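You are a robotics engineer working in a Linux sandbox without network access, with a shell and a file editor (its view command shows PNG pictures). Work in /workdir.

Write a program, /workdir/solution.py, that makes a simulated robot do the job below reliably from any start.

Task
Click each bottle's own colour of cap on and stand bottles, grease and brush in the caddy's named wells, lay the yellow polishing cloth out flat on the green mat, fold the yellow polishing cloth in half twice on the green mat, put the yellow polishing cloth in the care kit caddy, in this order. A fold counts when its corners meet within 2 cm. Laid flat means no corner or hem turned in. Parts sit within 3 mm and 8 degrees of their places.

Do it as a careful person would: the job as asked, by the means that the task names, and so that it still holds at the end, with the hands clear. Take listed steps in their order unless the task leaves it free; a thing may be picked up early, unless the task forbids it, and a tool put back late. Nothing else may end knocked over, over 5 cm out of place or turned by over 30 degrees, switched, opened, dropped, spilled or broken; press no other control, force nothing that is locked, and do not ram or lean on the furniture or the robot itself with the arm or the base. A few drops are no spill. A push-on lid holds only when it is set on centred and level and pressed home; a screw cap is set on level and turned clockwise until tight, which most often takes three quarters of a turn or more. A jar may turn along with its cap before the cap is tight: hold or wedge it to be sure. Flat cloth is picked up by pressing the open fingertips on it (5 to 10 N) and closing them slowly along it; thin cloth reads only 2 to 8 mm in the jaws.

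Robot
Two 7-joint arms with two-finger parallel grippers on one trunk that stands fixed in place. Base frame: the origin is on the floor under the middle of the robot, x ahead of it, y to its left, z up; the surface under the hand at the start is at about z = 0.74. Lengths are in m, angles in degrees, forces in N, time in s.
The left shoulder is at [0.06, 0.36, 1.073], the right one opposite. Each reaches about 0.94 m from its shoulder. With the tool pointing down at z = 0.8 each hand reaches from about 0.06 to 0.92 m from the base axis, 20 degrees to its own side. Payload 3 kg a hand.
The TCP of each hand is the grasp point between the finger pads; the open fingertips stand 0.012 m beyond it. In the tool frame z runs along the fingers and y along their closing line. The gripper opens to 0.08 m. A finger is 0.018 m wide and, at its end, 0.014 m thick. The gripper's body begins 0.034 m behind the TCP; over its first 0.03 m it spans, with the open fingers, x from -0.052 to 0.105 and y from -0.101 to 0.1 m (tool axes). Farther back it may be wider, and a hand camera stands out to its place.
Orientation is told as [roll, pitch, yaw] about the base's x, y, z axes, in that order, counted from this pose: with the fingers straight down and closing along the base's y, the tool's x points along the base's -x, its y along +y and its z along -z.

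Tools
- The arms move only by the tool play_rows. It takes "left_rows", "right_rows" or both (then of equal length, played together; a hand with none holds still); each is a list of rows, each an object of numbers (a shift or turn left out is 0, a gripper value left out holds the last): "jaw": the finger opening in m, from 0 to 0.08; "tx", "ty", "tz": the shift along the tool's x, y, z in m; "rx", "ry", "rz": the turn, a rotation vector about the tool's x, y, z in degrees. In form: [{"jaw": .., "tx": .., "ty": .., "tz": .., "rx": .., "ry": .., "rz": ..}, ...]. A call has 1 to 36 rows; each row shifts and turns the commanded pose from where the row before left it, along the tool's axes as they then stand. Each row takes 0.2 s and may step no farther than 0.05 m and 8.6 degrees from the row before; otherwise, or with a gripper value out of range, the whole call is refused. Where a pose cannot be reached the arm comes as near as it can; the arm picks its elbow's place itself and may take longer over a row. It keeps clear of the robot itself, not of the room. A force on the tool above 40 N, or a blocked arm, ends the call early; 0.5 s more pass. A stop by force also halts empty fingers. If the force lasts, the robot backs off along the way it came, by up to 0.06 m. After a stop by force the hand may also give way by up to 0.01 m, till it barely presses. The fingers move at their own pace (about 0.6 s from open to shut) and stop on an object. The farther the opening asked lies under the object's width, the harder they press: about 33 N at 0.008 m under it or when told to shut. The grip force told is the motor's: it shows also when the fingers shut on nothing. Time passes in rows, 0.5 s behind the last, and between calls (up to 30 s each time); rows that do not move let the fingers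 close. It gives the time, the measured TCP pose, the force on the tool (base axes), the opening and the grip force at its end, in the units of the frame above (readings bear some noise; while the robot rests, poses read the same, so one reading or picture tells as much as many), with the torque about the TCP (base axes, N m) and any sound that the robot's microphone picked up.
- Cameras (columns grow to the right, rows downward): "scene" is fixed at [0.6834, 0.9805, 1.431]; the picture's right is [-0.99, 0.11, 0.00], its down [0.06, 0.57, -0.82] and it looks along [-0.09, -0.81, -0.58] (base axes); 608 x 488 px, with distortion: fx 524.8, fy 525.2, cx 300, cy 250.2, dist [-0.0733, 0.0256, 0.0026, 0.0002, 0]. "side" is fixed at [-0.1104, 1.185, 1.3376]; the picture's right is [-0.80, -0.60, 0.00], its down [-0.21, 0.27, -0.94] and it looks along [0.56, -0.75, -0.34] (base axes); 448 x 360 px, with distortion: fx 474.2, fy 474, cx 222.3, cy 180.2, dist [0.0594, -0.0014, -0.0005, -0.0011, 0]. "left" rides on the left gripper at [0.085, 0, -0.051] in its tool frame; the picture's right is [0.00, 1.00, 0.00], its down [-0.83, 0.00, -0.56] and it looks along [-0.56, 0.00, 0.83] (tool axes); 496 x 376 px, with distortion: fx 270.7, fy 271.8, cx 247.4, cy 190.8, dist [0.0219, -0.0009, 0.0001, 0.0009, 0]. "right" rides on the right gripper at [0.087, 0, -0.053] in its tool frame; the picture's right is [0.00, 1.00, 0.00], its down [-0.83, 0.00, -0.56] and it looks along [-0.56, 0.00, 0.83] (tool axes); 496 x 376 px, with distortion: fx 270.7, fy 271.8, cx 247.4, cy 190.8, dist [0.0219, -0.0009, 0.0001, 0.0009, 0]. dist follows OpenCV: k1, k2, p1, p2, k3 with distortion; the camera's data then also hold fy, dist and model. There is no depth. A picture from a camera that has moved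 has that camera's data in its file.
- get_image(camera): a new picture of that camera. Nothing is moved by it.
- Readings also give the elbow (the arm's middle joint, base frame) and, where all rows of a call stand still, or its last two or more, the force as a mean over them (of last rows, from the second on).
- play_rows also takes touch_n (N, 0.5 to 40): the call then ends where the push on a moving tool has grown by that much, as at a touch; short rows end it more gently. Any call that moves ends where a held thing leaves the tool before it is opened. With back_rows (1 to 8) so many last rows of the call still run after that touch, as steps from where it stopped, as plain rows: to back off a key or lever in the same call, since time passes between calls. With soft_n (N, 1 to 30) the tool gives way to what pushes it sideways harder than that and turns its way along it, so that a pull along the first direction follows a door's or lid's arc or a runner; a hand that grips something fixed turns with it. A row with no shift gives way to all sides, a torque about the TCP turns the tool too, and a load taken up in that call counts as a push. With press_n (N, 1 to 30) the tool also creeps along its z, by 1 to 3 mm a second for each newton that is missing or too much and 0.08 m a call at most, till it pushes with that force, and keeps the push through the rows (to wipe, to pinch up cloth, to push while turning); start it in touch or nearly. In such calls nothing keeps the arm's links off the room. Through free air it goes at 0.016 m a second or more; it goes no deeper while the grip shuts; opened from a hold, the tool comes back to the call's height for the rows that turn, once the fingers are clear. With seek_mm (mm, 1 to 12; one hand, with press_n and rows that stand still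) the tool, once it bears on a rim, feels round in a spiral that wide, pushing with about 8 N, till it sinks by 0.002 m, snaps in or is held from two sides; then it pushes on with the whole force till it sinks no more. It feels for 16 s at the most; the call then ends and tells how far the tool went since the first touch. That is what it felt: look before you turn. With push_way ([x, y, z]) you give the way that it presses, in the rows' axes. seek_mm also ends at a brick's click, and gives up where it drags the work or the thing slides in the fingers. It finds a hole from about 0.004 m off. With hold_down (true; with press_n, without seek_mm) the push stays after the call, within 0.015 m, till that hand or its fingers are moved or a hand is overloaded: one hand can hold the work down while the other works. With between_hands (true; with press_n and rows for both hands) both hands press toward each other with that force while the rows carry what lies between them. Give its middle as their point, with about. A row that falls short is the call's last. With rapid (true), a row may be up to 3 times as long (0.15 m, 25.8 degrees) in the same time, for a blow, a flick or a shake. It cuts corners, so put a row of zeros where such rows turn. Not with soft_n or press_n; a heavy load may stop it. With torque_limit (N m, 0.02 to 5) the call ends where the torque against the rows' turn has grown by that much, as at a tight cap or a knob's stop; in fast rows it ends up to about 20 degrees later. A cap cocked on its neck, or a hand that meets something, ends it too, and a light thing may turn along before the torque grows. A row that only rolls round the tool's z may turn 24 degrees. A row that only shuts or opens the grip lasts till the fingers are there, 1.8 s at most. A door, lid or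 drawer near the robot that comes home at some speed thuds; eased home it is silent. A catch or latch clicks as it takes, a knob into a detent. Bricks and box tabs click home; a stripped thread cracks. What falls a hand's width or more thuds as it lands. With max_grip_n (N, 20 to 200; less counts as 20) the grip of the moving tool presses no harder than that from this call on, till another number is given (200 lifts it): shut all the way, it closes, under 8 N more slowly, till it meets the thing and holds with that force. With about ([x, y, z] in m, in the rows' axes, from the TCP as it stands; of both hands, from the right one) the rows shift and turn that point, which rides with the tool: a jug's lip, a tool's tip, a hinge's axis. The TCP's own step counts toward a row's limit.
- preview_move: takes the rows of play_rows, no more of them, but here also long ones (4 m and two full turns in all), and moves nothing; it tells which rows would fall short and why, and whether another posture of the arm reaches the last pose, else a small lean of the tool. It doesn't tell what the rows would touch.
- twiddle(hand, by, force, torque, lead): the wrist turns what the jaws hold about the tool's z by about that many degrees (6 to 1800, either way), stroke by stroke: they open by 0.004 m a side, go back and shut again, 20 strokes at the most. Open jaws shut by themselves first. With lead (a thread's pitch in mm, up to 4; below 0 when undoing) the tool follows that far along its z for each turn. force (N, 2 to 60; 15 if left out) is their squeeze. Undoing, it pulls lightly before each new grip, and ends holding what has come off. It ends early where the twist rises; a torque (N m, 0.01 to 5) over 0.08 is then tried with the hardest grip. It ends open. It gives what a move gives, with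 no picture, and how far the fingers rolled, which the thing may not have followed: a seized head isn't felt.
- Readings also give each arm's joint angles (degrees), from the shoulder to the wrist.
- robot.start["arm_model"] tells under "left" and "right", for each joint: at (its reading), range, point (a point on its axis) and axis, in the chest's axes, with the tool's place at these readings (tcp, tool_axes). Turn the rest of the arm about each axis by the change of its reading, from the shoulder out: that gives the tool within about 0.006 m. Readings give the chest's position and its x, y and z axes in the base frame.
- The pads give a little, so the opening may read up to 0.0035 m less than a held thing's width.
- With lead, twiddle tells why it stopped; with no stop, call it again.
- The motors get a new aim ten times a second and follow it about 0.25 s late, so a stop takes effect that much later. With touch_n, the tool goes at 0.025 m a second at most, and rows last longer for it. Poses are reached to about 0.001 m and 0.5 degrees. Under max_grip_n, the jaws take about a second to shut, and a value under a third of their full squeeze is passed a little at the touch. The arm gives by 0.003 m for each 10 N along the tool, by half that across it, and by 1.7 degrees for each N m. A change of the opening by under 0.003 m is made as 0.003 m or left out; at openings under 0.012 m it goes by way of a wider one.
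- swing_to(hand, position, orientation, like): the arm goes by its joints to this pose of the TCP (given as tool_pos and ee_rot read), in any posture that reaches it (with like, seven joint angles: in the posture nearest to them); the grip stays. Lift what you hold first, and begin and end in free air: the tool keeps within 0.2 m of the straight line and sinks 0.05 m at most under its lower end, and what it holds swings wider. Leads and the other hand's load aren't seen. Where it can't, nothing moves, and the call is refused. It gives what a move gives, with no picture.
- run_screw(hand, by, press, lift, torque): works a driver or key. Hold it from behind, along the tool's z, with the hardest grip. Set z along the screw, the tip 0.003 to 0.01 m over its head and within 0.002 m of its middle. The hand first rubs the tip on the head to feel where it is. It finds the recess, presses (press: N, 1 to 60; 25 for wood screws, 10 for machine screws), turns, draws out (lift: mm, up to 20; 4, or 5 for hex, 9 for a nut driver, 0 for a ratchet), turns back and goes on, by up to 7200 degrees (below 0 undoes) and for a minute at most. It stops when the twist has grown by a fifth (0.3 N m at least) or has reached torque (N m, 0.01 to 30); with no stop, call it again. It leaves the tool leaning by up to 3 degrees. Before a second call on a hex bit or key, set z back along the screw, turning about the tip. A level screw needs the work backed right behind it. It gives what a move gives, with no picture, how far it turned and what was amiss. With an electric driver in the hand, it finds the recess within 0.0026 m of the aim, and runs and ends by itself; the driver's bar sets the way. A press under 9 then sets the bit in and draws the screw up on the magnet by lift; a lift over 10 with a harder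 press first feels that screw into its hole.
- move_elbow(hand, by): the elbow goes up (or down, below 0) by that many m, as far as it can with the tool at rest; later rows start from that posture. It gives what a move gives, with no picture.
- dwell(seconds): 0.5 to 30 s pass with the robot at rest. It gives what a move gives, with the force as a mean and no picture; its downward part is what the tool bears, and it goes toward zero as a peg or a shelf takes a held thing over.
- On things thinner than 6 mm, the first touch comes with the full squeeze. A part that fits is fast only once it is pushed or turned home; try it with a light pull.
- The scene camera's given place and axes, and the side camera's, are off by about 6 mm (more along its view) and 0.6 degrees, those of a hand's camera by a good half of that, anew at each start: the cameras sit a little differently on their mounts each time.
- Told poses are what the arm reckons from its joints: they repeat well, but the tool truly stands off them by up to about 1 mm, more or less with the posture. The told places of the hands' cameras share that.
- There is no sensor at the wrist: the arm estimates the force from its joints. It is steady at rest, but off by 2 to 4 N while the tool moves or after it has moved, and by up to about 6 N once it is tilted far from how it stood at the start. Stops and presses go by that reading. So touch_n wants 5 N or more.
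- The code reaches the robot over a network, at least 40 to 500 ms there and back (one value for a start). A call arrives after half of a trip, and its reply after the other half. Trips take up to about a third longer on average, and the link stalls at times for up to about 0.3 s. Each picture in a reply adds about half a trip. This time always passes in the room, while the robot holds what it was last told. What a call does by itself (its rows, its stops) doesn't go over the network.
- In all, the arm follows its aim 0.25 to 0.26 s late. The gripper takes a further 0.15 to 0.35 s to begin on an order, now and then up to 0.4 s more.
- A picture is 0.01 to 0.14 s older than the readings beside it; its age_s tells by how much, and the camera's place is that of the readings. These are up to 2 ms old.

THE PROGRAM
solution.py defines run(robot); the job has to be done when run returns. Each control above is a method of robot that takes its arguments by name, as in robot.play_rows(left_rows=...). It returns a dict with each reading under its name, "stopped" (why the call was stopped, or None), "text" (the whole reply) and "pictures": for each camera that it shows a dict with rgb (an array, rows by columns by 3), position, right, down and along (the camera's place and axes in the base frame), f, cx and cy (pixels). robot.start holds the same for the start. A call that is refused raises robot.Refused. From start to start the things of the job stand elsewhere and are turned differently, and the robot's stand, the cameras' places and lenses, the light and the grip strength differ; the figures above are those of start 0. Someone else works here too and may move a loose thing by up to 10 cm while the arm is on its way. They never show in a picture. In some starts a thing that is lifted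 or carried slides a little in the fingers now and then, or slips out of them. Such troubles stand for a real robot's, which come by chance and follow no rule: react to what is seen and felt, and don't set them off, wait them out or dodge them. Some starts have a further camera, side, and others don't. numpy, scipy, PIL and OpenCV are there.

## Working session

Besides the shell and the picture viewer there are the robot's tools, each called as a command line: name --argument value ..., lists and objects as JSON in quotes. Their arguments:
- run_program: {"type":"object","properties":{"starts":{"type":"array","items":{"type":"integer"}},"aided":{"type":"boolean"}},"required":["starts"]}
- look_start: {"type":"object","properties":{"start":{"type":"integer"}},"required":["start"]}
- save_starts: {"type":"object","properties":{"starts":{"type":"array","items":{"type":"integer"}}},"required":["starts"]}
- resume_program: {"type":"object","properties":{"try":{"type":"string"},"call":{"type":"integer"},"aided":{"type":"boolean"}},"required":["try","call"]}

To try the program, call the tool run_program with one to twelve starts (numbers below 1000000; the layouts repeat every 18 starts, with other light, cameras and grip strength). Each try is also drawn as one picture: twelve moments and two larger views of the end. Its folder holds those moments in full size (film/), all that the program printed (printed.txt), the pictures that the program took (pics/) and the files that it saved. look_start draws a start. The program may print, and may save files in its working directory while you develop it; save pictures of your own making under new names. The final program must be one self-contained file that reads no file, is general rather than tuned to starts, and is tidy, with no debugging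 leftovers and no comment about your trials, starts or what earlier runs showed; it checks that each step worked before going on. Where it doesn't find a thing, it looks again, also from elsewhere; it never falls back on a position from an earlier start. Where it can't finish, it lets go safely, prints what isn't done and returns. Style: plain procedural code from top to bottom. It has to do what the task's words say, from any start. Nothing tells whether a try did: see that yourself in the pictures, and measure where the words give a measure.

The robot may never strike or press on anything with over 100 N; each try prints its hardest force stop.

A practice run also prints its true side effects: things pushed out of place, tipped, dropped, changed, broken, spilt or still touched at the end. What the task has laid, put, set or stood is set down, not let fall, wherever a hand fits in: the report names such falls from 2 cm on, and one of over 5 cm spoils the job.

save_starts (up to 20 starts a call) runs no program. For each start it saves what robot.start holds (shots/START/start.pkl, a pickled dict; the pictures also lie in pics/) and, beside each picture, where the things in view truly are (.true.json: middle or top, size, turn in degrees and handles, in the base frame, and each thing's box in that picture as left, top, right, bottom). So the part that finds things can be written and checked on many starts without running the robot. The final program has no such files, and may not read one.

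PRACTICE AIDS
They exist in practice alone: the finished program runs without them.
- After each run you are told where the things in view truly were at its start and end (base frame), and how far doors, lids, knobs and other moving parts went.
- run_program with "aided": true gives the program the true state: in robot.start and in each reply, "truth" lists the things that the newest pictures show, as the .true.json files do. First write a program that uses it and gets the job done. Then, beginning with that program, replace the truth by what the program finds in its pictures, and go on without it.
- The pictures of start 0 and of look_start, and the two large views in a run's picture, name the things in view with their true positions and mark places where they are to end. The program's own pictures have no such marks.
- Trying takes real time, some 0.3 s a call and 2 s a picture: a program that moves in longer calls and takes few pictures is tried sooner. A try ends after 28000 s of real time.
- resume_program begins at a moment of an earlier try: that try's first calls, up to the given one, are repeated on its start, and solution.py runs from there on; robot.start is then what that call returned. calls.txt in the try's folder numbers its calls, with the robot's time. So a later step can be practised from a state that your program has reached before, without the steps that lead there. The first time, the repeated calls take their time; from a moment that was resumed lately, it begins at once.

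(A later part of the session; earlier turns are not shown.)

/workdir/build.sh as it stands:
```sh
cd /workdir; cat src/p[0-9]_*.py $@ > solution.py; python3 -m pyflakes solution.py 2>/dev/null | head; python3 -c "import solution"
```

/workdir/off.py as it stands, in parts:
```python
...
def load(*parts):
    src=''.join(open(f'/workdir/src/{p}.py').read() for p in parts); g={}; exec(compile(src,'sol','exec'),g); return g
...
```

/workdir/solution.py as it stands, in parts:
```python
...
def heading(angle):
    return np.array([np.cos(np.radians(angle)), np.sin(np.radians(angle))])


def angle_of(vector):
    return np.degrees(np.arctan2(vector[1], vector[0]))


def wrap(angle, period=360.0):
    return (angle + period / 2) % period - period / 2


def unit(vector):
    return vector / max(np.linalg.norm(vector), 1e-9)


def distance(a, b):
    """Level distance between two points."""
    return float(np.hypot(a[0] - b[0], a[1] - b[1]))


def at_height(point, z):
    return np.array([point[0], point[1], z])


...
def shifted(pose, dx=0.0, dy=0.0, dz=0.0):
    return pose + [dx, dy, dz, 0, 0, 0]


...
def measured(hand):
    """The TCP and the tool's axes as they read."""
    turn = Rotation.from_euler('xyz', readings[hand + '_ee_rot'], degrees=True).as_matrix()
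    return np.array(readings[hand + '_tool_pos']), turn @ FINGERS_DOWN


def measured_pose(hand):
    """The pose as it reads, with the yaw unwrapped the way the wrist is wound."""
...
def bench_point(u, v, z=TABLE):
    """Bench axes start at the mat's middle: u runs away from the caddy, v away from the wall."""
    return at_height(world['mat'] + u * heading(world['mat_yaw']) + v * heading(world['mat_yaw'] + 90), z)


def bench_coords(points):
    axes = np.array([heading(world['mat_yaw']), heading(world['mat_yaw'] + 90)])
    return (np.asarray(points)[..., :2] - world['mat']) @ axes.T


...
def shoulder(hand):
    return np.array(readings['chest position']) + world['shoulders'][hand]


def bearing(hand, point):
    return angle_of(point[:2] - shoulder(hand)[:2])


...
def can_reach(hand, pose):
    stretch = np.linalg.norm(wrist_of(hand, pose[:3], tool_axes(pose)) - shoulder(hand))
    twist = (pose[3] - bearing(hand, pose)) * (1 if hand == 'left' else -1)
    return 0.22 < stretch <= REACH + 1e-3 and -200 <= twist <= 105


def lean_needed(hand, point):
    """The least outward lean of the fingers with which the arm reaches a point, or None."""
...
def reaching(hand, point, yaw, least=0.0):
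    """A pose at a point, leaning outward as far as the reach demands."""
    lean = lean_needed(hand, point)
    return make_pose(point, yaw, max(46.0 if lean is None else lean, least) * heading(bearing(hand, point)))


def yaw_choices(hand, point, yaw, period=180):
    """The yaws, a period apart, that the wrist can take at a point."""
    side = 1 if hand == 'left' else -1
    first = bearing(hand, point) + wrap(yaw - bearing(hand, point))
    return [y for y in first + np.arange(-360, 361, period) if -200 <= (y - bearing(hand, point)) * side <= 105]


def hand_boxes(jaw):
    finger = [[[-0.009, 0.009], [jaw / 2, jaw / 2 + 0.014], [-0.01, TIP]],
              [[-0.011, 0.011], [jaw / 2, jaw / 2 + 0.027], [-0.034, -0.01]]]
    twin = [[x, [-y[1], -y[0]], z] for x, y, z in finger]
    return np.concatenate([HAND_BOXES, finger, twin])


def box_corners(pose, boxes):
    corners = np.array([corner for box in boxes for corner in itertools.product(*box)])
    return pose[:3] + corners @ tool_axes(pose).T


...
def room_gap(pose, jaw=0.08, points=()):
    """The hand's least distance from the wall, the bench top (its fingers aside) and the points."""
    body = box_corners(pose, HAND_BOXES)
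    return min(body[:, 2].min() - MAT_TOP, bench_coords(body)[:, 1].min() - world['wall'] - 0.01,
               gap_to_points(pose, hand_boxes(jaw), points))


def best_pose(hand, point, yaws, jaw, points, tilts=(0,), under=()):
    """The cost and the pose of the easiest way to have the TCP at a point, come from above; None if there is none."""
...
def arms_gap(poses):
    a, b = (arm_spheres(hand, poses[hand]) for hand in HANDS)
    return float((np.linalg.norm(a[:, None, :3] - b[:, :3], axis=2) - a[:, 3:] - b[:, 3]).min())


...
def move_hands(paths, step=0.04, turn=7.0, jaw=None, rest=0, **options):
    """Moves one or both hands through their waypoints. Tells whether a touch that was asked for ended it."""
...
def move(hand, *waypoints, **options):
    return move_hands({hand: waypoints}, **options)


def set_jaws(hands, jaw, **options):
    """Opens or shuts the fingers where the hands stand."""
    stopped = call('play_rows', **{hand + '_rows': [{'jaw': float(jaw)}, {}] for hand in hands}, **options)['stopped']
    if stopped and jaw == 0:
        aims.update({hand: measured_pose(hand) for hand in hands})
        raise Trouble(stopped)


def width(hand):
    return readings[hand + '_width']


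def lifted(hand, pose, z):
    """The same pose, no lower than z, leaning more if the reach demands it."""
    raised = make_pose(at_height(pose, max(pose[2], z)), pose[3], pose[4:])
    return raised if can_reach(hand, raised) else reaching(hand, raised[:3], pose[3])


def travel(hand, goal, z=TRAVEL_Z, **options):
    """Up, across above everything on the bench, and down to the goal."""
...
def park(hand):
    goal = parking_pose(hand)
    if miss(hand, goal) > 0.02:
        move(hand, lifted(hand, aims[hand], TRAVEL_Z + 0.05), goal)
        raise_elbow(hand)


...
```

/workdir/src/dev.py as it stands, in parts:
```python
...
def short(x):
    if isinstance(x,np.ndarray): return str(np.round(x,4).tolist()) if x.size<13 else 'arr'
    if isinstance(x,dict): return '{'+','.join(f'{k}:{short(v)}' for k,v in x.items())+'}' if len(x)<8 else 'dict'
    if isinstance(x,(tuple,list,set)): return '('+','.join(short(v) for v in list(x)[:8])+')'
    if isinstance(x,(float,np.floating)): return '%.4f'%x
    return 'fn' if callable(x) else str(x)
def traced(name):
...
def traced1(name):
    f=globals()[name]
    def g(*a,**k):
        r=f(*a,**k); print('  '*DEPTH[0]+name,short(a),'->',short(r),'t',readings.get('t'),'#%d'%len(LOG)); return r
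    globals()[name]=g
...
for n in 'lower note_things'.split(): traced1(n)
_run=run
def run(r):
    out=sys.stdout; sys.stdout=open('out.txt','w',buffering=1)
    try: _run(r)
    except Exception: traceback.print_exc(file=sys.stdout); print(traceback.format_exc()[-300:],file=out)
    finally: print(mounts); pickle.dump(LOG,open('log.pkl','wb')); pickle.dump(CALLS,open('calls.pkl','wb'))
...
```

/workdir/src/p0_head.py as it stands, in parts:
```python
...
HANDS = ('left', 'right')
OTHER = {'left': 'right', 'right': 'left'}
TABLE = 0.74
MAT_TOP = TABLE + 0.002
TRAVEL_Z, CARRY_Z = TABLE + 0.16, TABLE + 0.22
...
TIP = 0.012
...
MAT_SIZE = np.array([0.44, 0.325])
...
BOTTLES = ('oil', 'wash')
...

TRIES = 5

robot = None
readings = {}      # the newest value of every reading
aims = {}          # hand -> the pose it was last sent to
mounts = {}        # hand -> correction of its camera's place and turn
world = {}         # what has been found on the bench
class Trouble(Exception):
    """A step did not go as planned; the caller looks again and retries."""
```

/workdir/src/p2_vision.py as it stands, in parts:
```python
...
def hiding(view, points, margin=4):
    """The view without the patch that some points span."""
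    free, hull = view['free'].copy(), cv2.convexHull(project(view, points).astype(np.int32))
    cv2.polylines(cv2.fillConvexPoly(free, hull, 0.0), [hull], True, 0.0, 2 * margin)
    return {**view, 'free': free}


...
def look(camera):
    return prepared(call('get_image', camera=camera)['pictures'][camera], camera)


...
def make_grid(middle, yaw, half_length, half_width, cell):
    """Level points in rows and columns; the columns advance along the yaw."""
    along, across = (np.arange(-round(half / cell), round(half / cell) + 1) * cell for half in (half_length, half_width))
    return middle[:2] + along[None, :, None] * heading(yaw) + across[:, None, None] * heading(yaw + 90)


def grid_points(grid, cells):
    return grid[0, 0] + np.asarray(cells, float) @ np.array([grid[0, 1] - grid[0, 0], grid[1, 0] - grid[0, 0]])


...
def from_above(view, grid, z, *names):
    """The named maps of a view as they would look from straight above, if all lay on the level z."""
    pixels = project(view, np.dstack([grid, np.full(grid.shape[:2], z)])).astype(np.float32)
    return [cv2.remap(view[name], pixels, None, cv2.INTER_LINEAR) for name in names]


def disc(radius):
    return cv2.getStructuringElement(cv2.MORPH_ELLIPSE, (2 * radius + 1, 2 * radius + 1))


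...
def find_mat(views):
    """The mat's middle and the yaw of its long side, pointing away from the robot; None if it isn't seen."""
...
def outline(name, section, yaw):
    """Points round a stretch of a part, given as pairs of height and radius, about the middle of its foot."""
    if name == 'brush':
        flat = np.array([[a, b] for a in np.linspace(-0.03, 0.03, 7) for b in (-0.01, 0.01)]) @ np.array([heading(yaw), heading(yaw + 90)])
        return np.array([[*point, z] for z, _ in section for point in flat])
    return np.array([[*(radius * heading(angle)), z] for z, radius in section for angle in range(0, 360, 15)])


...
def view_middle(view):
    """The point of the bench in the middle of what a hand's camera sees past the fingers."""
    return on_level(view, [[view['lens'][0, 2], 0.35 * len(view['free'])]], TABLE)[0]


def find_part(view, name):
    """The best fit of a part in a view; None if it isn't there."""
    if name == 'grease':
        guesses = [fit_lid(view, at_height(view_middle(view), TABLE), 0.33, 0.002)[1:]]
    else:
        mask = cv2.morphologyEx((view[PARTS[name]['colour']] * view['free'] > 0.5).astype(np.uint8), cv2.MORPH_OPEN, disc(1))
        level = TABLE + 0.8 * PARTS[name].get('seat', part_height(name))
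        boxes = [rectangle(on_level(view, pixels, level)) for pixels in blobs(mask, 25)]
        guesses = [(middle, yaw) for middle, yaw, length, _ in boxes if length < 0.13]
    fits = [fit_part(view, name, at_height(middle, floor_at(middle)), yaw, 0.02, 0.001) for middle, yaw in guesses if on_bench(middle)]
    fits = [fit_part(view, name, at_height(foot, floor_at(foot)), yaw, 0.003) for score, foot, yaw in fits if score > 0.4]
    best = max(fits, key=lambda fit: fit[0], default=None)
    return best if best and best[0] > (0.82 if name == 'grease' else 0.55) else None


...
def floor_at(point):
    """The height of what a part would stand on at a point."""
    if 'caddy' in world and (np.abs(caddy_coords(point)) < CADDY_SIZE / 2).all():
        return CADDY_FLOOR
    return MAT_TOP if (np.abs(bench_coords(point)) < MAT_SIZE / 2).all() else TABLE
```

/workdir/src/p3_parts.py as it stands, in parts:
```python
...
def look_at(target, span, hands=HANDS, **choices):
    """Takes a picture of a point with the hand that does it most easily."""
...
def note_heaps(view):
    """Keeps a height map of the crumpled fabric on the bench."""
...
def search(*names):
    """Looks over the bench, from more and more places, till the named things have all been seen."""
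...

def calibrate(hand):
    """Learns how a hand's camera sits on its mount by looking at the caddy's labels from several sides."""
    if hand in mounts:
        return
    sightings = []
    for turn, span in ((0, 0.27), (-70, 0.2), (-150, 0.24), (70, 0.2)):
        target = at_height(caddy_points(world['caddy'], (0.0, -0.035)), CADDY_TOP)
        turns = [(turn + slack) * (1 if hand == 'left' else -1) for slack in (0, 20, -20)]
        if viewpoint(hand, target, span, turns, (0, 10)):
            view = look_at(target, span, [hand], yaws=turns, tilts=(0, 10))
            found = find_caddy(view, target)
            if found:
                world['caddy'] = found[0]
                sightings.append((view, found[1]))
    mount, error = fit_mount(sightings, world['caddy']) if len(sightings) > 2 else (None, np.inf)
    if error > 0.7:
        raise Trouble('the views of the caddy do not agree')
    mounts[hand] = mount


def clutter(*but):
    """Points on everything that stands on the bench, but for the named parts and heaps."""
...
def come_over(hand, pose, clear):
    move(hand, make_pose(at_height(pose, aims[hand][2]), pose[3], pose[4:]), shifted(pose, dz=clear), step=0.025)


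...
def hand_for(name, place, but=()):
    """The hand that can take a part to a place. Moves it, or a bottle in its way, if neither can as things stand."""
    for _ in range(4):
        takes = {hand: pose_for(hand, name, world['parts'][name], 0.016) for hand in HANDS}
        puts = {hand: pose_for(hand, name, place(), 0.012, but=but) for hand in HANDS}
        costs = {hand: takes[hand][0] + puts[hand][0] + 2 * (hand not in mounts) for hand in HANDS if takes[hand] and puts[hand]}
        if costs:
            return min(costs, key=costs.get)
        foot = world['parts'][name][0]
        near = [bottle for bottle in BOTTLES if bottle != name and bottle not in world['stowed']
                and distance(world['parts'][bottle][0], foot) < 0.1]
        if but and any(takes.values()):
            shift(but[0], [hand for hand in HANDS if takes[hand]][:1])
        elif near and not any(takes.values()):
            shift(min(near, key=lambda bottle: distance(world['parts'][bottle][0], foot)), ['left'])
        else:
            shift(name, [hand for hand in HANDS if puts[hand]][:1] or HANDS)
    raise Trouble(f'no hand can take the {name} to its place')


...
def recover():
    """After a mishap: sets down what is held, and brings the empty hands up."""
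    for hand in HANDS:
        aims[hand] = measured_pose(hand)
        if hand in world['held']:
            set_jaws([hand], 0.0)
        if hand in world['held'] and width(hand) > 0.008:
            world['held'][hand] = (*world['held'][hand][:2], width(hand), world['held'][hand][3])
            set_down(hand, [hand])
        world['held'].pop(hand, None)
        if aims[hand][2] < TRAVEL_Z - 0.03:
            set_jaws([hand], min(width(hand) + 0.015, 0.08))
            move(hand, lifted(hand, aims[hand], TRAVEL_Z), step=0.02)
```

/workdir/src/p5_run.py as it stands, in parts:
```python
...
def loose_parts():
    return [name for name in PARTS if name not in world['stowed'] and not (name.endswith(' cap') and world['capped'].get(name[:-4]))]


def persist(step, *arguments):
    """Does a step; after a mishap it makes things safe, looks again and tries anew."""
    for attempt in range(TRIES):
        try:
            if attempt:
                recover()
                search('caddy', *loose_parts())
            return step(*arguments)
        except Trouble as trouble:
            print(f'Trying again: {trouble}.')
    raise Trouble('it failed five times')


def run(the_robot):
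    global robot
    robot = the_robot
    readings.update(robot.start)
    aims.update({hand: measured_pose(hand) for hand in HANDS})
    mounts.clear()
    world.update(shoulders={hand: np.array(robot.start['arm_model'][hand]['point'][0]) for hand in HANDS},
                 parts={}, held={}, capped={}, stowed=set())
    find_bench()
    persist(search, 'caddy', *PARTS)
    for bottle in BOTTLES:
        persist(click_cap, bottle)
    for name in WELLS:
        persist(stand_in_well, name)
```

View /workdir/v/a.png

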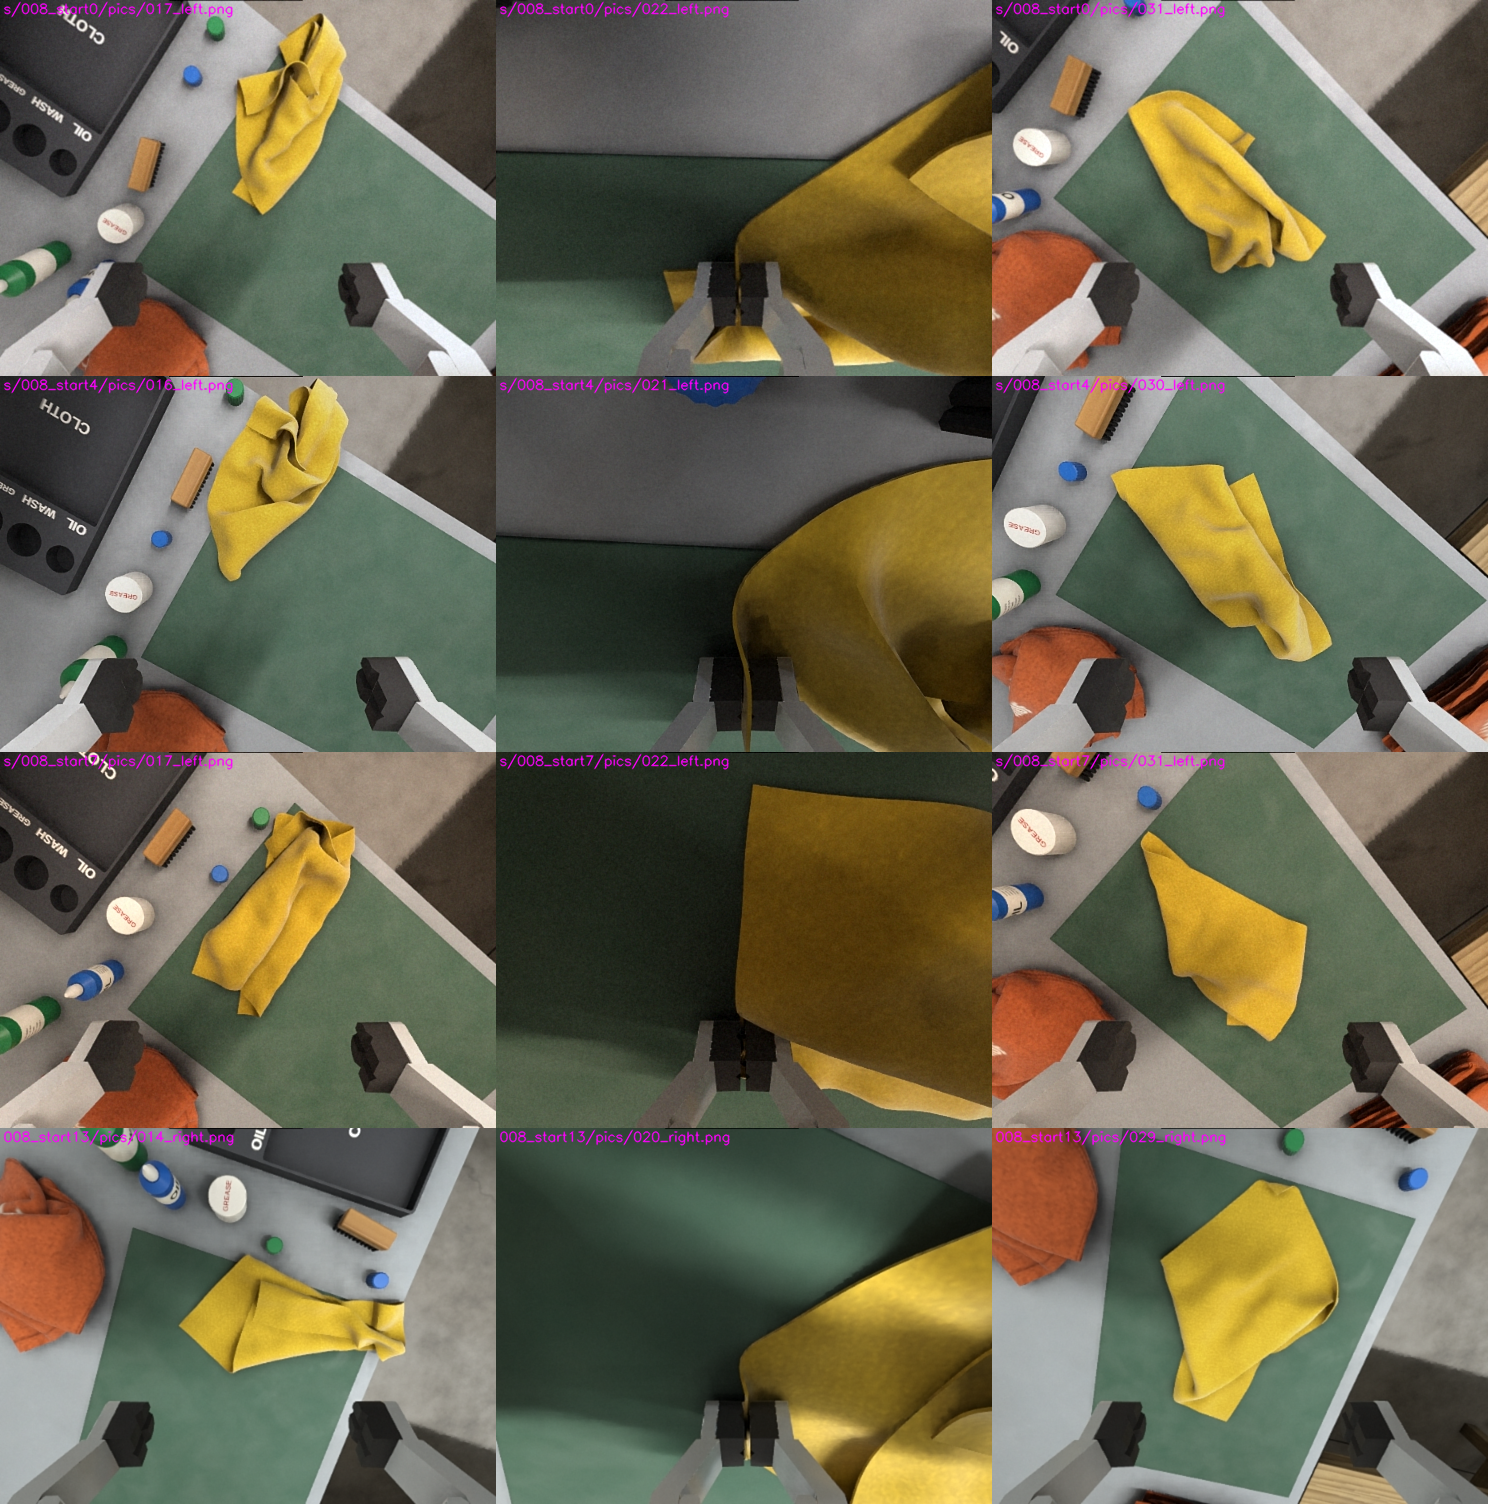

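```bash
cd /workdir; cat >> src/p2_vision.py <<'EOF'


# ---------------------------------------------------------------- finding the cloth

def find_cloth(view):
    """The cloth's outline (anticlockwise, a point every 2 mm), its area, middle and corners; None if it isn't seen."""
    grid = make_grid(view_middle(view), 0, 0.4, 0.4, 0.001)
    yellow, free = from_above(view, grid, MAT_TOP + 0.002, 'yellow', 'free')
    mask = cv2.morphologyEx((yellow * free > 0.5).astype(np.uint8), cv2.MORPH_CLOSE, disc(1))
    contours = cv2.findContours(cv2.morphologyEx(mask, cv2.MORPH_OPEN, disc(1)), cv2.RETR_EXTERNAL, cv2.CHAIN_APPROX_NONE)[0]
    contour = max(contours, key=cv2.contourArea, default=None)
    if contour is None or cv2.contourArea(contour) < 2000:
        return None
    cells = contour[::1 if cv2.contourArea(contour, True) > 0 else -1, 0].astype(float)
    cells = np.mean([np.roll(cells, k, axis=0) for k in (-1, 0, 1)], axis=0)
    way = np.cumsum(np.linalg.norm(cells - np.roll(cells, 1, axis=0), axis=1))
    cells = np.column_stack([np.interp(np.arange(0, way[-1], 2), way, axis, period=way[-1]) for axis in cells.T])
    clear = cv2.erode((free > 0.5).astype(np.uint8), disc(4), borderValue=0)[tuple(np.round(cells).astype(int).T[::-1])] > 0
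    moments, points = cv2.moments(contour), grid_points(grid, cells)
    return {'outline': points, 'whole': clear.all(), 'area': moments['m00'] * 1e-6, 'corners': find_corners(points, clear),
            'middle': grid_points(grid, [moments['m10'] / moments['m00'], moments['m01'] / moments['m00']])}


def fit_line(points):
    """A point of the line through some points, its direction from the first to the last, and their scatter round it."""
    _, spread, axes = np.linalg.svd(points - points.mean(axis=0))
    return points.mean(axis=0), axes[0] * np.sign(axes[0] @ (points[-1] - points[0])), spread[1] / np.sqrt(len(points))


def find_corners(outline, clear):
    """The tips of an outline, each with how much it looks like a corner of the cloth itself: square, sharp and straight."""
    ahead, behind = ((np.roll(outline, k, axis=0) - outline).T for k in (-8, 8))
    angles = (angle_of(behind) - angle_of(ahead)) % 360
    corners = []
    for k in np.flatnonzero((angles < 145) & (angles <= np.min([np.roll(angles, k) for k in range(-7, 8)], axis=0))):
        if clear[np.arange(k - 8, k + 9) % len(clear)].all():
            (a, first, bent_a), (b, second, bent_b) = (fit_line(outline[(k + way * np.arange(2, 14)) % len(outline)]) for way in (1, -1))
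            angle = (angle_of(second) - angle_of(first)) % 360
            meet = a + first * np.linalg.lstsq(np.column_stack([first, -second]), b - a, rcond=None)[0][0]
            blunt = np.linalg.norm(outline - meet, axis=1).min()
            flaws = ((angle - 90) / 22) ** 2 + (max(blunt - 0.0012, 0) / 0.002) ** 2 + ((bent_a + bent_b) / 0.0015) ** 2
            corners.append({'at': meet if blunt < 0.004 else outline[k], 'inward': heading(angle_of(first) + angle / 2),
                            'quality': float(np.exp(-flaws / 2)), 'index': k, 'features': (angle, blunt, bent_a, bent_b)})
    return corners
EOF
cat > src/p4_cloth.py <<'EOF'


# ---------------------------------------------------------------- handling the cloth

def weak_hand():
    """The hand that reaches less of the mat."""
    return max(HANDS, key=lambda hand: distance(world['mat'], shoulder(hand)))


def see_cloth():
    """Looks at the whole cloth with a free hand's camera."""
    hands = [hand for hand in HANDS if hand not in world['pinched']]
    targets = [world['cloth']] * 3 + [bench_point(u, v) for u, v in CLOTH_LOOKOUTS]
    for count, target in enumerate(targets * 2):
        try:
            view = look_at(at_height(world['cloth'] if count < 3 else target, TABLE), 0.36 + 0.05 * (count % 3), hands)
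        except Trouble as trouble:
            print(f'Could not look for the cloth from one place: {trouble}.')
            continue
        note_heaps(view)
        for hand in world['pinched']:
            view = hiding(view, box_corners(aims[hand], hand_boxes(0.0)))
        cloth = find_cloth(view)
        if cloth:
            world['cloth'] = cloth['middle']
            if cloth['whole'] or world['pinched']:
                return cloth
    raise Trouble('the cloth is not to be seen')


def pinch_pose(hand, point, closing, slack=90):
    """The cost and the pose of a hand that pinches at a point, closing as nearly along a given way as it can; or None."""
    if distance(point, shoulder(hand)) > 0.9:
        return None
    points, options = clutter('yellow'), []
    for turn in range(-slack, slack + 1, 15):
        option = best_pose(hand, at_height(point, floor_at(point) + TIP), closing + turn + np.array([-90, 90]), PINCH_JAW, points,
                           (0, 10, -10, 20, -20, -30))
        if option:
            options.append((option[0] + abs(turn) / 20, option[1]))
    return min(options, key=lambda option: option[0], default=None)


def pinch_point(corner):
    return corner['at'] + PINCH_INSET * corner['inward']


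def pinch(hand, pose, corner=None):
    """Pinches the cloth at a pose. Before it takes a corner, it looks again where that lies."""
    travel(hand, shifted(pose, dz=0.12), jaw=PINCH_JAW)
    cloth = find_cloth(look(hand))
    if cloth is None or np.linalg.norm(cloth['outline'] - pose[:2], axis=1).min() > 0.035:
        raise Trouble('the cloth is not where it was seen')
    near = min(cloth['corners'], key=lambda other: distance(other['at'], corner['at']), default=None) if corner else None
    if near and distance(near['at'], corner['at']) < 0.015:
        pose = shifted(pose, *(near['at'] - corner['at']))
    come_over(hand, pose, 0.03)
    if not move(hand, shifted(pose, dz=-0.008), step=0.002, touch_n=5):
        raise Trouble('the fingers did not come down on the cloth')
    set_jaws([hand], 0.0, max_grip_n=40)
    world['pinched'][hand] = aims[hand][3]
    if width(hand) < PINCH_LEAST:
        raise Trouble('the fingers shut on nothing')


def check_pinches():
    if any(width(hand) < PINCH_LEAST for hand in world['pinched']):
        raise Trouble('the cloth has slipped out')


def release(*hands):
    """Opens the fingers and draws the hands up from the cloth."""
    set_jaws(hands, 0.03)
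    move_hands({hand: [shifted(aims[hand], dz=0.04), lifted(hand, aims[hand], TRAVEL_Z)] for hand in hands}, step=0.02)
    for hand in hands:
        world['pinched'].pop(hand, None)


def nearest_yaw(hand, point, yaw, period=180):
    return min(yaw_choices(hand, point, yaw, period), key=lambda choice: abs(wrap(choice - yaw)) + 0.01 * abs(choice - aims[hand][3]))


def lay_by_one(hand, inward):
    """Hangs the cloth from one hand and lays it out, trailing it toward the hand that reaches less."""
    end = bench_point(-0.27, 0.11) if hand == weak_hand() else bench_point(-0.26, 0.03)
    spots = make_grid(bench_point(0.0, -0.035), world['mat_yaw'], 0.17, 0.08, 0.01).reshape(-1, 2)
    start = max((spot for spot in spots if lean_needed(hand, at_height(spot, MAT_TOP + HANG)) is not None),
                key=lambda spot: min(distance(spot, end), 0.42) - 0.1 * abs(bench_coords(spot)[1]))
    run, way = distance(start, end), unit(end[:2] - start)
    yaw = nearest_yaw(hand, end, aims[hand][3] + angle_of(-way) - angle_of(inward))
    park(OTHER[hand])
    high = MAT_TOP + HANG + 0.05
    over = reaching(hand, at_height(aims[hand], high), aims[hand][3])
    before = start - 0.04 * heading(bearing(hand, start))
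    move(hand, shifted(aims[hand], dz=0.05), over, reaching(hand, at_height(before, high), yaw), step=0.025, rest=2)
    check_pinches()
    legs = [(0.0, HANG), (0.06, HANG - 0.045), (run, max(HANG - 0.03 - run, TIP + 0.006))]
    move(hand, *[reaching(hand, at_height(start + along * way, MAT_TOP + up), yaw) for along, up in legs], step=0.02)
    world['cloth'] = end[:2] - 0.17 * way
    check_pinches()


def pair_poses(middle, line, span, height, yaws):
    """Poses of two hands a span apart; the line is the way from the left one to the right one."""
    return {hand: reaching(hand, at_height(middle + side * span / 2 * heading(line), MAT_TOP + height), yaws[hand])
            for hand, side in zip(HANDS, (-1, 1))}


def pair_cost(poses, points):
    """How hard it is for the arms to take two poses at once; infinite if they can't."""
    gap = arms_gap(poses)
    if gap < 0.012 or not all(can_reach(hand, pose) and room_gap(pose, 0.03, points) > 0.002 for hand, pose in poses.items()):
        return np.inf
    return sum(np.linalg.norm(pose[4:]) for pose in poses.values()) / 30 + 40 * max(0.05 - gap, 0)


def plan_lay(span):
    """Where the cloth's middle is to lie, the way to trail it, the line of the hands and their yaws."""
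    line_now = angle_of(aims['right'] - aims['left'])
    middle = bench_point(-MAT_SIZE[0] / 2 + 0.012 + max(SIDE, span) / 2, 0.0)[:2]
    points, plans = clutter('yellow'), []
    for way, side in itertools.product(world['mat_yaw'] + np.array([90, -90, 180, 0]), (90, -90)):
        line = line_now + wrap(way + side - line_now)
        choices = [yaw_choices(hand, middle + side * span / 2 * heading(line), line) for hand, side in zip(HANDS, (-1, 1))]
        for yaws in itertools.product(*choices):
            twist = sum(abs(wrap(yaw - aims[hand][3] - line + line_now)) + 0.2 * abs(yaw - aims[hand][3]) for hand, yaw in zip(HANDS, yaws))
            yaws = dict(zip(HANDS, yaws))
            cost = twist / 60 + sum(pair_cost(pair_poses(middle + along * heading(way), line, span, up, yaws), points)
                                    for along, up in (LAY_PATH[0], LAY_PATH[-1]))
            plans.append((cost + (way < world['mat_yaw']), middle, way, line, yaws))
    cost, *plan = min(plans, key=lambda plan: plan[0])
    if cost == np.inf:
        raise Trouble('the arms have no way to lay the cloth out')
    return plan


def move_pair(stations, **options):
    touched = move_hands({hand: [station[hand] for station in stations] for hand in HANDS}, **options)
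    check_pinches()
    return touched


def lay_by_two():
    """Hangs the cloth from both hands, draws it taut and lays it out. Gives how far apart the hands came."""
    span, line_now = distance(aims['left'], aims['right']), angle_of(aims['right'] - aims['left'])
    here, yaws_now = (aims['left'] + aims['right'])[:2] / 2, {hand: aims[hand][3] for hand in HANDS}
    middle, way, line, yaws = plan_lay(SIDE - 0.02)
    slack = min(span - 0.015, SIDE - 0.04)
    top = LAY_PATH[0][1] + 0.04
    stations = [{hand: shifted(aims[hand], dz=0.03) for hand in HANDS}, pair_poses(here, line_now, span - 0.01, top, yaws_now)]
    here = middle - 0.04 * heading(way)
    for share in (0.25, 0.5, 0.75, 1.0):
        stations.append(pair_poses(here + (1 - share) * ((aims['left'] + aims['right'])[:2] / 2 - here), line_now + share * (line - line_now),
                                   span - 0.01, top, {hand: yaws_now[hand] + share * (yaws[hand] - yaws_now[hand]) for hand in HANDS}))
    move_pair(stations, step=0.025)
    strong = OTHER[weak_hand()]
    outward = unit((aims[strong] - aims[weak_hand()])[:2])
    goal = reaching(strong, at_height(aims[weak_hand()][:2] + 0.38 * outward, aims[strong][2]), aims[strong][3])
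    move(strong, goal, step=0.003, touch_n=6)
    check_pinches()
    span = distance(aims['left'], aims['right']) - 0.008
    middle, way, line, yaws = plan_lay(span)
    stations = [pair_poses(middle + along * heading(way), line, span, up, yaws) for along, up in LAY_PATH]
    move_pair(stations[:1], step=0.02, rest=4)
    move_pair(stations[1:], step=0.015)
    world['cloth'] = middle
    return span


def flat_square(cloth):
    """The corners, anticlockwise, of a cloth that lies flat on the mat; None if it doesn't."""
    corners = sorted(sorted(cloth['corners'], key=lambda corner: -corner['quality'])[:4], key=lambda corner: corner['index'])
    if len(corners) < 4 or min(corner['quality'] for corner in corners) < 0.5 or cloth['area'] < 0.95 * SIDE ** 2:
        return None
    if any(abs(distance(a['at'], b['at']) - SIDE) > 0.012 for a, b in zip(corners, corners[1:] + corners[:1])):
        return None
    return corners if (np.abs(bench_coords(cloth['outline'])) < MAT_SIZE / 2 + 0.005).all() else None


def best_pair(cloth):
    """Two corners that may share a hem, with a pose for each hand to take them; or None."""
    options = []
    for left, right in itertools.permutations([corner for corner in cloth['corners'] if corner['quality'] > 0.35], 2):
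        span, line = distance(left['at'], right['at']), angle_of(right['at'] - left['at'])
        if 0.18 < span < SIDE + 0.012:
            takes = {hand: pinch_pose(hand, pinch_point(corner), line + 90, 45) for hand, corner in zip(HANDS, (left, right))}
            if all(takes.values()) and arms_gap({hand: takes[hand][1] for hand in HANDS}) > 0.015:
                cost = sum(take[0] for take in takes.values()) / 4 + 20 * abs(span - SIDE) - 5 * (left['quality'] + right['quality'])
                options.append((cost, {'left': (takes['left'][1], left), 'right': (takes['right'][1], right)}))
    return min(options, key=lambda option: option[0], default=(0, None))[1]


def take_one_corner(cloth):
    """Takes the likeliest corner, with the hand that reaches less if it can, and lays the cloth out by it."""
    options = [(option[0] / 8 - 3 * corner['quality'] + (hand != weak_hand()), hand, option[1], corner)
               for corner in cloth['corners'] for hand in HANDS
               for option in [pinch_pose(hand, pinch_point(corner), angle_of(corner['inward']))] if option]
    if not options:
        raise Trouble('no hand can get at the cloth')
    _, hand, pose, corner = min(options, key=lambda option: option[0])
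    pinch(hand, pose, corner)
    lay_by_one(hand, corner['inward'])
    if hand != weak_hand():
        release(hand)


def take_second_corner(cloth):
    """While one hand holds a corner, takes the likeliest next corner, or else the hem, and lays the cloth out by both."""
    holder, hand = weak_hand(), OTHER[weak_hand()]
    held = at_height(aims[holder], MAT_TOP)
    options = []
    tip = int(np.linalg.norm(cloth['outline'] - held[:2], axis=1).argmax())
    hems = [{'at': cloth['outline'][k % len(cloth['outline'])], 'quality': 0.0, 'inward': unit(cloth['middle'] - cloth['outline'][k % len(cloth['outline'])])}
            for k in (tip - 40, tip + 40, tip - 25, tip + 25)]
    for corner in cloth['corners'] + hems:
        span = np.linalg.norm(at_height(corner['at'], MAT_TOP) - aims[holder][:3])
        option = distance(corner['at'], held) > 0.15 and pinch_pose(hand, pinch_point(corner), angle_of(corner['at'] - held[:2]) + 90)
        if option and arms_gap({hand: option[1], holder: aims[holder]}) > 0.015:
            adjacent = corner['quality'] > 0.3 and span < SIDE + 0.01
            worth = 2 + 3 * corner['quality'] - 10 * abs(span - SIDE) if adjacent else float('index' not in corner)
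            options.append((option[0] / 8 - worth, option[1], corner, adjacent))
    if not options:
        raise Trouble('the other hand cannot get at the cloth')
    _, pose, corner, adjacent = min(options, key=lambda option: option[0])
    pinch(hand, pose, corner if 'index' in corner else None)
    span = lay_by_two()
    release(*(HANDS if adjacent and span < SIDE else [hand]))


def spread_cloth():
    for _ in range(SPREAD_TRIES):
        cloth = see_cloth()
        if world['pinched']:
            take_second_corner(cloth)
            continue
        square = flat_square(cloth)
        if square:
            return square
        pair = best_pair(cloth)
        if pair:
            for hand in (weak_hand(), OTHER[weak_hand()]):
                pinch(hand, *pair[hand])
            lay_by_two()
            release(*HANDS)
        else:
            take_one_corner(cloth)
    raise Trouble('the cloth does not lie flat')


def find_mat_closely():
    """Corrects the mat's place from a hand camera's view of all of it."""
    mat = find_mat([look_at(bench_point(-0.03, 0.0), 0.42)])
    if mat and distance(mat[0], world['mat']) < 0.04:
        world['mat'], world['mat_yaw'] = mat
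EOF
python3 - <<'EOF'
p='/workdir/src/p0_head.py'; s=open(p).read()
s=s.replace("\nTRIES = 5\n","""CLOTH_LOOKOUTS = ((-0.42, -0.3), (-0.08, 0.0), (-0.3, 0.0), (0.1, 0.0), (-0.2, -0.3))

# The cloth: its side, how high a hand hangs it by a corner, and how it is pinched.
SIDE, HANG = 0.26, 0.37
PINCH_JAW, PINCH_INSET, PINCH_LEAST = 0.04, 0.018, 0.0006
# The way of two hands that lay it out: how far beyond its middle they are, and how high.
LAY_PATH = ((-0.165, 0.27), (-0.105, 0.225), (0.1, 0.035), (0.125, TIP + 0.004))

TRIES, SPREAD_TRIES = 5, 12
""")
open(p,'w').write(s)
p='/workdir/src/p3_parts.py'; s=open(p).read()
s=s.replace("takes[hand][0] + puts[hand][0] + 2 * (hand not in mounts) for","takes[hand][0] + puts[hand][0] for")
s=s.replace("    calibrate(hand)\n    pick","    pick")
s=s.replace("    if hand in mounts:\n        return\n","")
s=s.replace("""        if hand in world['held']:
            set_jaws([hand], 0.0)""","""        world['pinched'].pop(hand, None)
        if hand in world['held']:
            set_jaws([hand], 0.0)""")
open(p,'w').write(s)
p='/workdir/src/p2_vision.py'; s=open(p).read()
s=s.replace("""    return best if best and best[0] > (0.82 if name == 'grease' else 0.55) else None""","""    if best and name == 'grease':
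        expected = name in world['parts'] and distance(best[1], world['parts'][name][0]) < 0.015
        return best if best[0] > (0.72 if expected else 0.82) else None
    return best if best and best[0] > 0.55 else None""")
open(p,'w').write(s)
p='/workdir/src/p5_run.py'; s=open(p).read()
s=s.replace("parts={}, held={},","parts={}, held={}, pinched={},")
s=s.replace("""    for bottle in BOTTLES:
        persist(click_cap""","""    for hand in HANDS:
        persist(calibrate, hand)
    for bottle in BOTTLES:
        persist(click_cap""")
s+='''    pack_cloth()


def pack_cloth():
    find_mat_closely()
    world['cloth'] = bench_point(*CLOTH_LOOKOUTS[0])[:2]
    persist(spread_cloth)
'''
s=s.replace("                search('caddy', *loose_parts())","                if loose_parts():\n                    search('caddy', *loose_parts())")
open(p,'w').write(s)
p='/workdir/src/dev.py'; s=open(p).read()
s=s.replace("_run=run\n","""for n in 'see_cloth pinch lay_by_one lay_by_two release take_one_corner take_second_corner spread_cloth'.split(): traced(n)
for n in 'plan_lay'.split(): traced1(n)
_pinch=pinch
def pinch(hand,*a,**k):
    try: return _pinch(hand,*a,**k)
    finally: print('  '*DEPTH[0]+'  width',width(hand),'z',measured(hand)[0][2])
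def resumed(r):
    global robot
    robot=r; st=pickle.loads(STATE); readings.update(st['S']); readings.update(r.start); world.update(st['world']); world.setdefault('pinched',{}); mounts.update(st['mounts'])
    world['heap_grid']=make_grid(bench_point(-0.1,-0.15),world['mat_yaw'],0.5,0.36,0.01)
    aims.update({h:measured_pose(h) for h in HANDS})
    for h in HANDS:
        if h not in mounts: calibrate(h)
    exec(RESUME)
STATE=None
_run=run
""").replace("try: _run(r)","try: (resumed if STATE else _run)(r)")
s=s.replace("return '{'+','.join(f'{k}:{short(v)}' for k,v in x.items())+'}' if len(x)<8 else 'dict'","return ('cloth(%.4f,%s,%s)'%(x['area'],x['whole'],[(np.round(bench_coords(c['at']),3).tolist(),round(c['quality'],2)) for c in x['corners']]) if 'outline' in x else 'corner(%s,%.2f)'%(np.round(bench_coords(x['at']),3).tolist(),x['quality']) if 'quality' in x else '{'+','.join(f'{k}:{short(v)}' for k,v in x.items())+'}' if len(x)<8 else 'dict')")
open(p,'w').write(s)
EOF
cat > mkres.py <<'EOF'
# usage: mkres.py RUN LOGINDEX 'code'  -> builds solution.py for resuming; prints the call number
import sys,pickle,os,re
run,k,code=sys.argv[1],int(sys.argv[2]),sys.argv[3]
L=pickle.load(open(f'/workdir/runs/{run}/log.pkl','rb')); l=L[k]
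st=dict(S=l['S'],world=pickle.loads(l['world']),mounts=l['mounts'])
open('/workdir/src/state.py','w').write(f'STATE={pickle.dumps(st)!r}\nRESUME={code!r}\n')
os.system('bash /workdir/build.sh src/dev.py src/state.py '+' '.join(sys.argv[4:]))
t=l['S']['t']; print([x.strip() for x in open(f'/workdir/runs/{run}/calls.txt') if 'get_image' in x and abs(float(x.split()[1])-t)<0.8], t)
EOF
python3 mkres.py 014_start1 -1 'pack_cloth()'; tail -3 runs/014_start1/calls.txt
```

```text
['109 182.2 s get_image'] 182.0
107 180.5 s play_rows
108 182.0 s play_rows
109 182.2 s get_image
```

resume_program --try "014_start1" --call 109 --aided true

```text
start 1: the program ran to its end; ended at 329 s after 77 calls; force stops 0; side effects: polish cloth on the floor; picture: runs/015_start1/film.png
truly, at the start (base frame, m): oil bottle middle [0.608, 0.11, 0.784], turned -133.0 degrees; wash bottle middle [0.654, 0.0, 0.789], turned 94.0 degrees; grease tub middle [0.544, 0.149, 0.759], turned -122.0 degrees; chain brush middle [0.477, 0.229, 0.758], turned -60.0 degrees; bottle cap middle [0.408, 0.288, 0.75], turned -146.0 degrees; bottle cap middle [0.438, 0.323, 0.75], turned 42.0 degrees; yellow polishing cloth middle [0.632, -0.114, 0.755], its own corners [[0.617, -0.138, 0.741], [0.556, -0.068, 0.741], [0.617, -0.172, 0.759], [0.7, -0.228, 0.741]], 28% lying open; green mat top [0.709, 0.38, 0.742], turned 135.0 degrees; care kit caddy top [0.377, 0.121, 0.744], turned -135.0 degrees; care kit caddy middle [0.408, 0.09, 0.751], turned -135.0 degrees; orange t-shirt middle [0.799, 0.089, 0.762], its own corners (two of the hem, then the upper outer ends) [[0.818, 0.141, 0.743], [0.8, 0.082, 0.742], [0.732, 0.11, 0.741], [0.911, 0.039, 0.741]], the middle of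 its top edge [0.792, 0.032, 0.742], 22% lying open
truly, at the end (base frame, m): oil bottle middle [0.524, 0.071, 0.788], turned -133.0 degrees; wash bottle middle [0.493, 0.039, 0.793], turned 104.0 degrees; grease tub middle [0.46, 0.007, 0.763], turned -92.0 degrees; chain brush middle [0.429, -0.026, 0.762], turned -135.0 degrees; bottle cap middle [0.524, 0.071, 0.826], turned -167.0 degrees; bottle cap middle [0.493, 0.039, 0.836], turned 12.0 degrees; yellow polishing cloth middle [0.26, -0.672, 0.015], its own corners [[0.29, -0.75, 0.002], [0.282, -0.693, 0.03], [0.284, -0.672, 0.002], [0.215, -0.524, 0.031]], 29% lying open; green mat top [0.709, 0.38, 0.742], turned 135.0 degrees; care kit caddy top [0.377, 0.121, 0.744], turned -135.0 degrees

    exec(RESUME)
    ~~~~^^^^^^^^
  File "<string>", line 1, in <module>
  File "solution.py", line 1389, in pack_cloth
    persist(spread_cloth)
    ~~~~~~~^^^^^^^^^^^^^^
  File "solution.py", line 1364, in persist
    raise Trouble('it failed five times')
<run_path>.Trouble: it failed five times
```

```bash
cd /workdir; sed -n '1,/Traceback/p' runs/015_start1/out.txt | cut -c1-230 | head -60
```

```text
calibrate (left) t 182.2 #0
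spread_cloth () t 208.2 #5
  see_cloth () t 208.2 #5
   -> cloth(0.0209,True,[([-0.424, -0.441], 0.55), ([-0.369, -0.22], 0.15), ([-0.414, -0.199], 0.24), ([-0.432, -0.226], 0.02), ([-0.479, -0.278], 0.8)])
  take_one_corner (cloth(0.0209,True,[([-0.424, -0.441], 0.55), ([-0.369, -0.22], 0.15), ([-0.414, -0.199], 0.24), ([-0.432, -0.226], 0.02), ([-0.479, -0.278], 0.8)])) t 213.1 #6
    pinch (right,[0.5863, -0.1516, 0.752, 94.766, -0.0, 0.0],corner([-0.479, -0.278],0.80)) t 213.1 #6
      width 0.0029 z 0.7552
    lay_by_one (right,[0.9965, 0.0831]) t 229.5 #7
  see_cloth () t 247.6 #7
Trying again: the cloth is not to be seen.
recover () t 298.1 #23
spread_cloth () t 298.1 #23
  see_cloth () t 298.1 #23
   -> cloth(0.0029,True,[([-0.603, -0.191], 0.08), ([-0.57, -0.182], 0.01), ([-0.569, -0.11], 0.0), ([-0.636, -0.158], 0.0)])
  take_one_corner (cloth(0.0029,True,[([-0.603, -0.191], 0.08), ([-0.57, -0.182], 0.01), ([-0.569, -0.11], 0.0), ([-0.636, -0.158], 0.0)])) t 312.4 #29
    pinch (right,[0.4106, -0.1633, 0.752, 30.2394, 0.0, 0.0],corner([-0.603, -0.191],0.08)) t 312.4 #29
      width 0.04 z 0.8719
Trying again: the cloth is not where it was seen.
recover () t 315.7 #30
spread_cloth () t 315.7 #30
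  see_cloth () t 315.7 #30
   -> cloth(0.0029,True,[([-0.891, -0.349], 0.11), ([-0.857, -0.336], 0.06), ([-0.858, -0.266], 0.02), ([-0.922, -0.312], 0.0)])
  take_one_corner (cloth(0.0029,True,[([-0.891, -0.349], 0.11), ([-0.857, -0.336], 0.06), ([-0.858, -0.266], 0.02), ([-0.922, -0.312], 0.0)])) t 325.9 #33
    pinch (right,[0.3179, -0.4791, 0.753, 16.8352, -9.5714, -2.8962],corner([-0.891, -0.349],0.11)) t 325.9 #33
      width 0.04 z 0.8729
Trying again: the cloth is not where it was seen.
Traceback (most recent call last):
```

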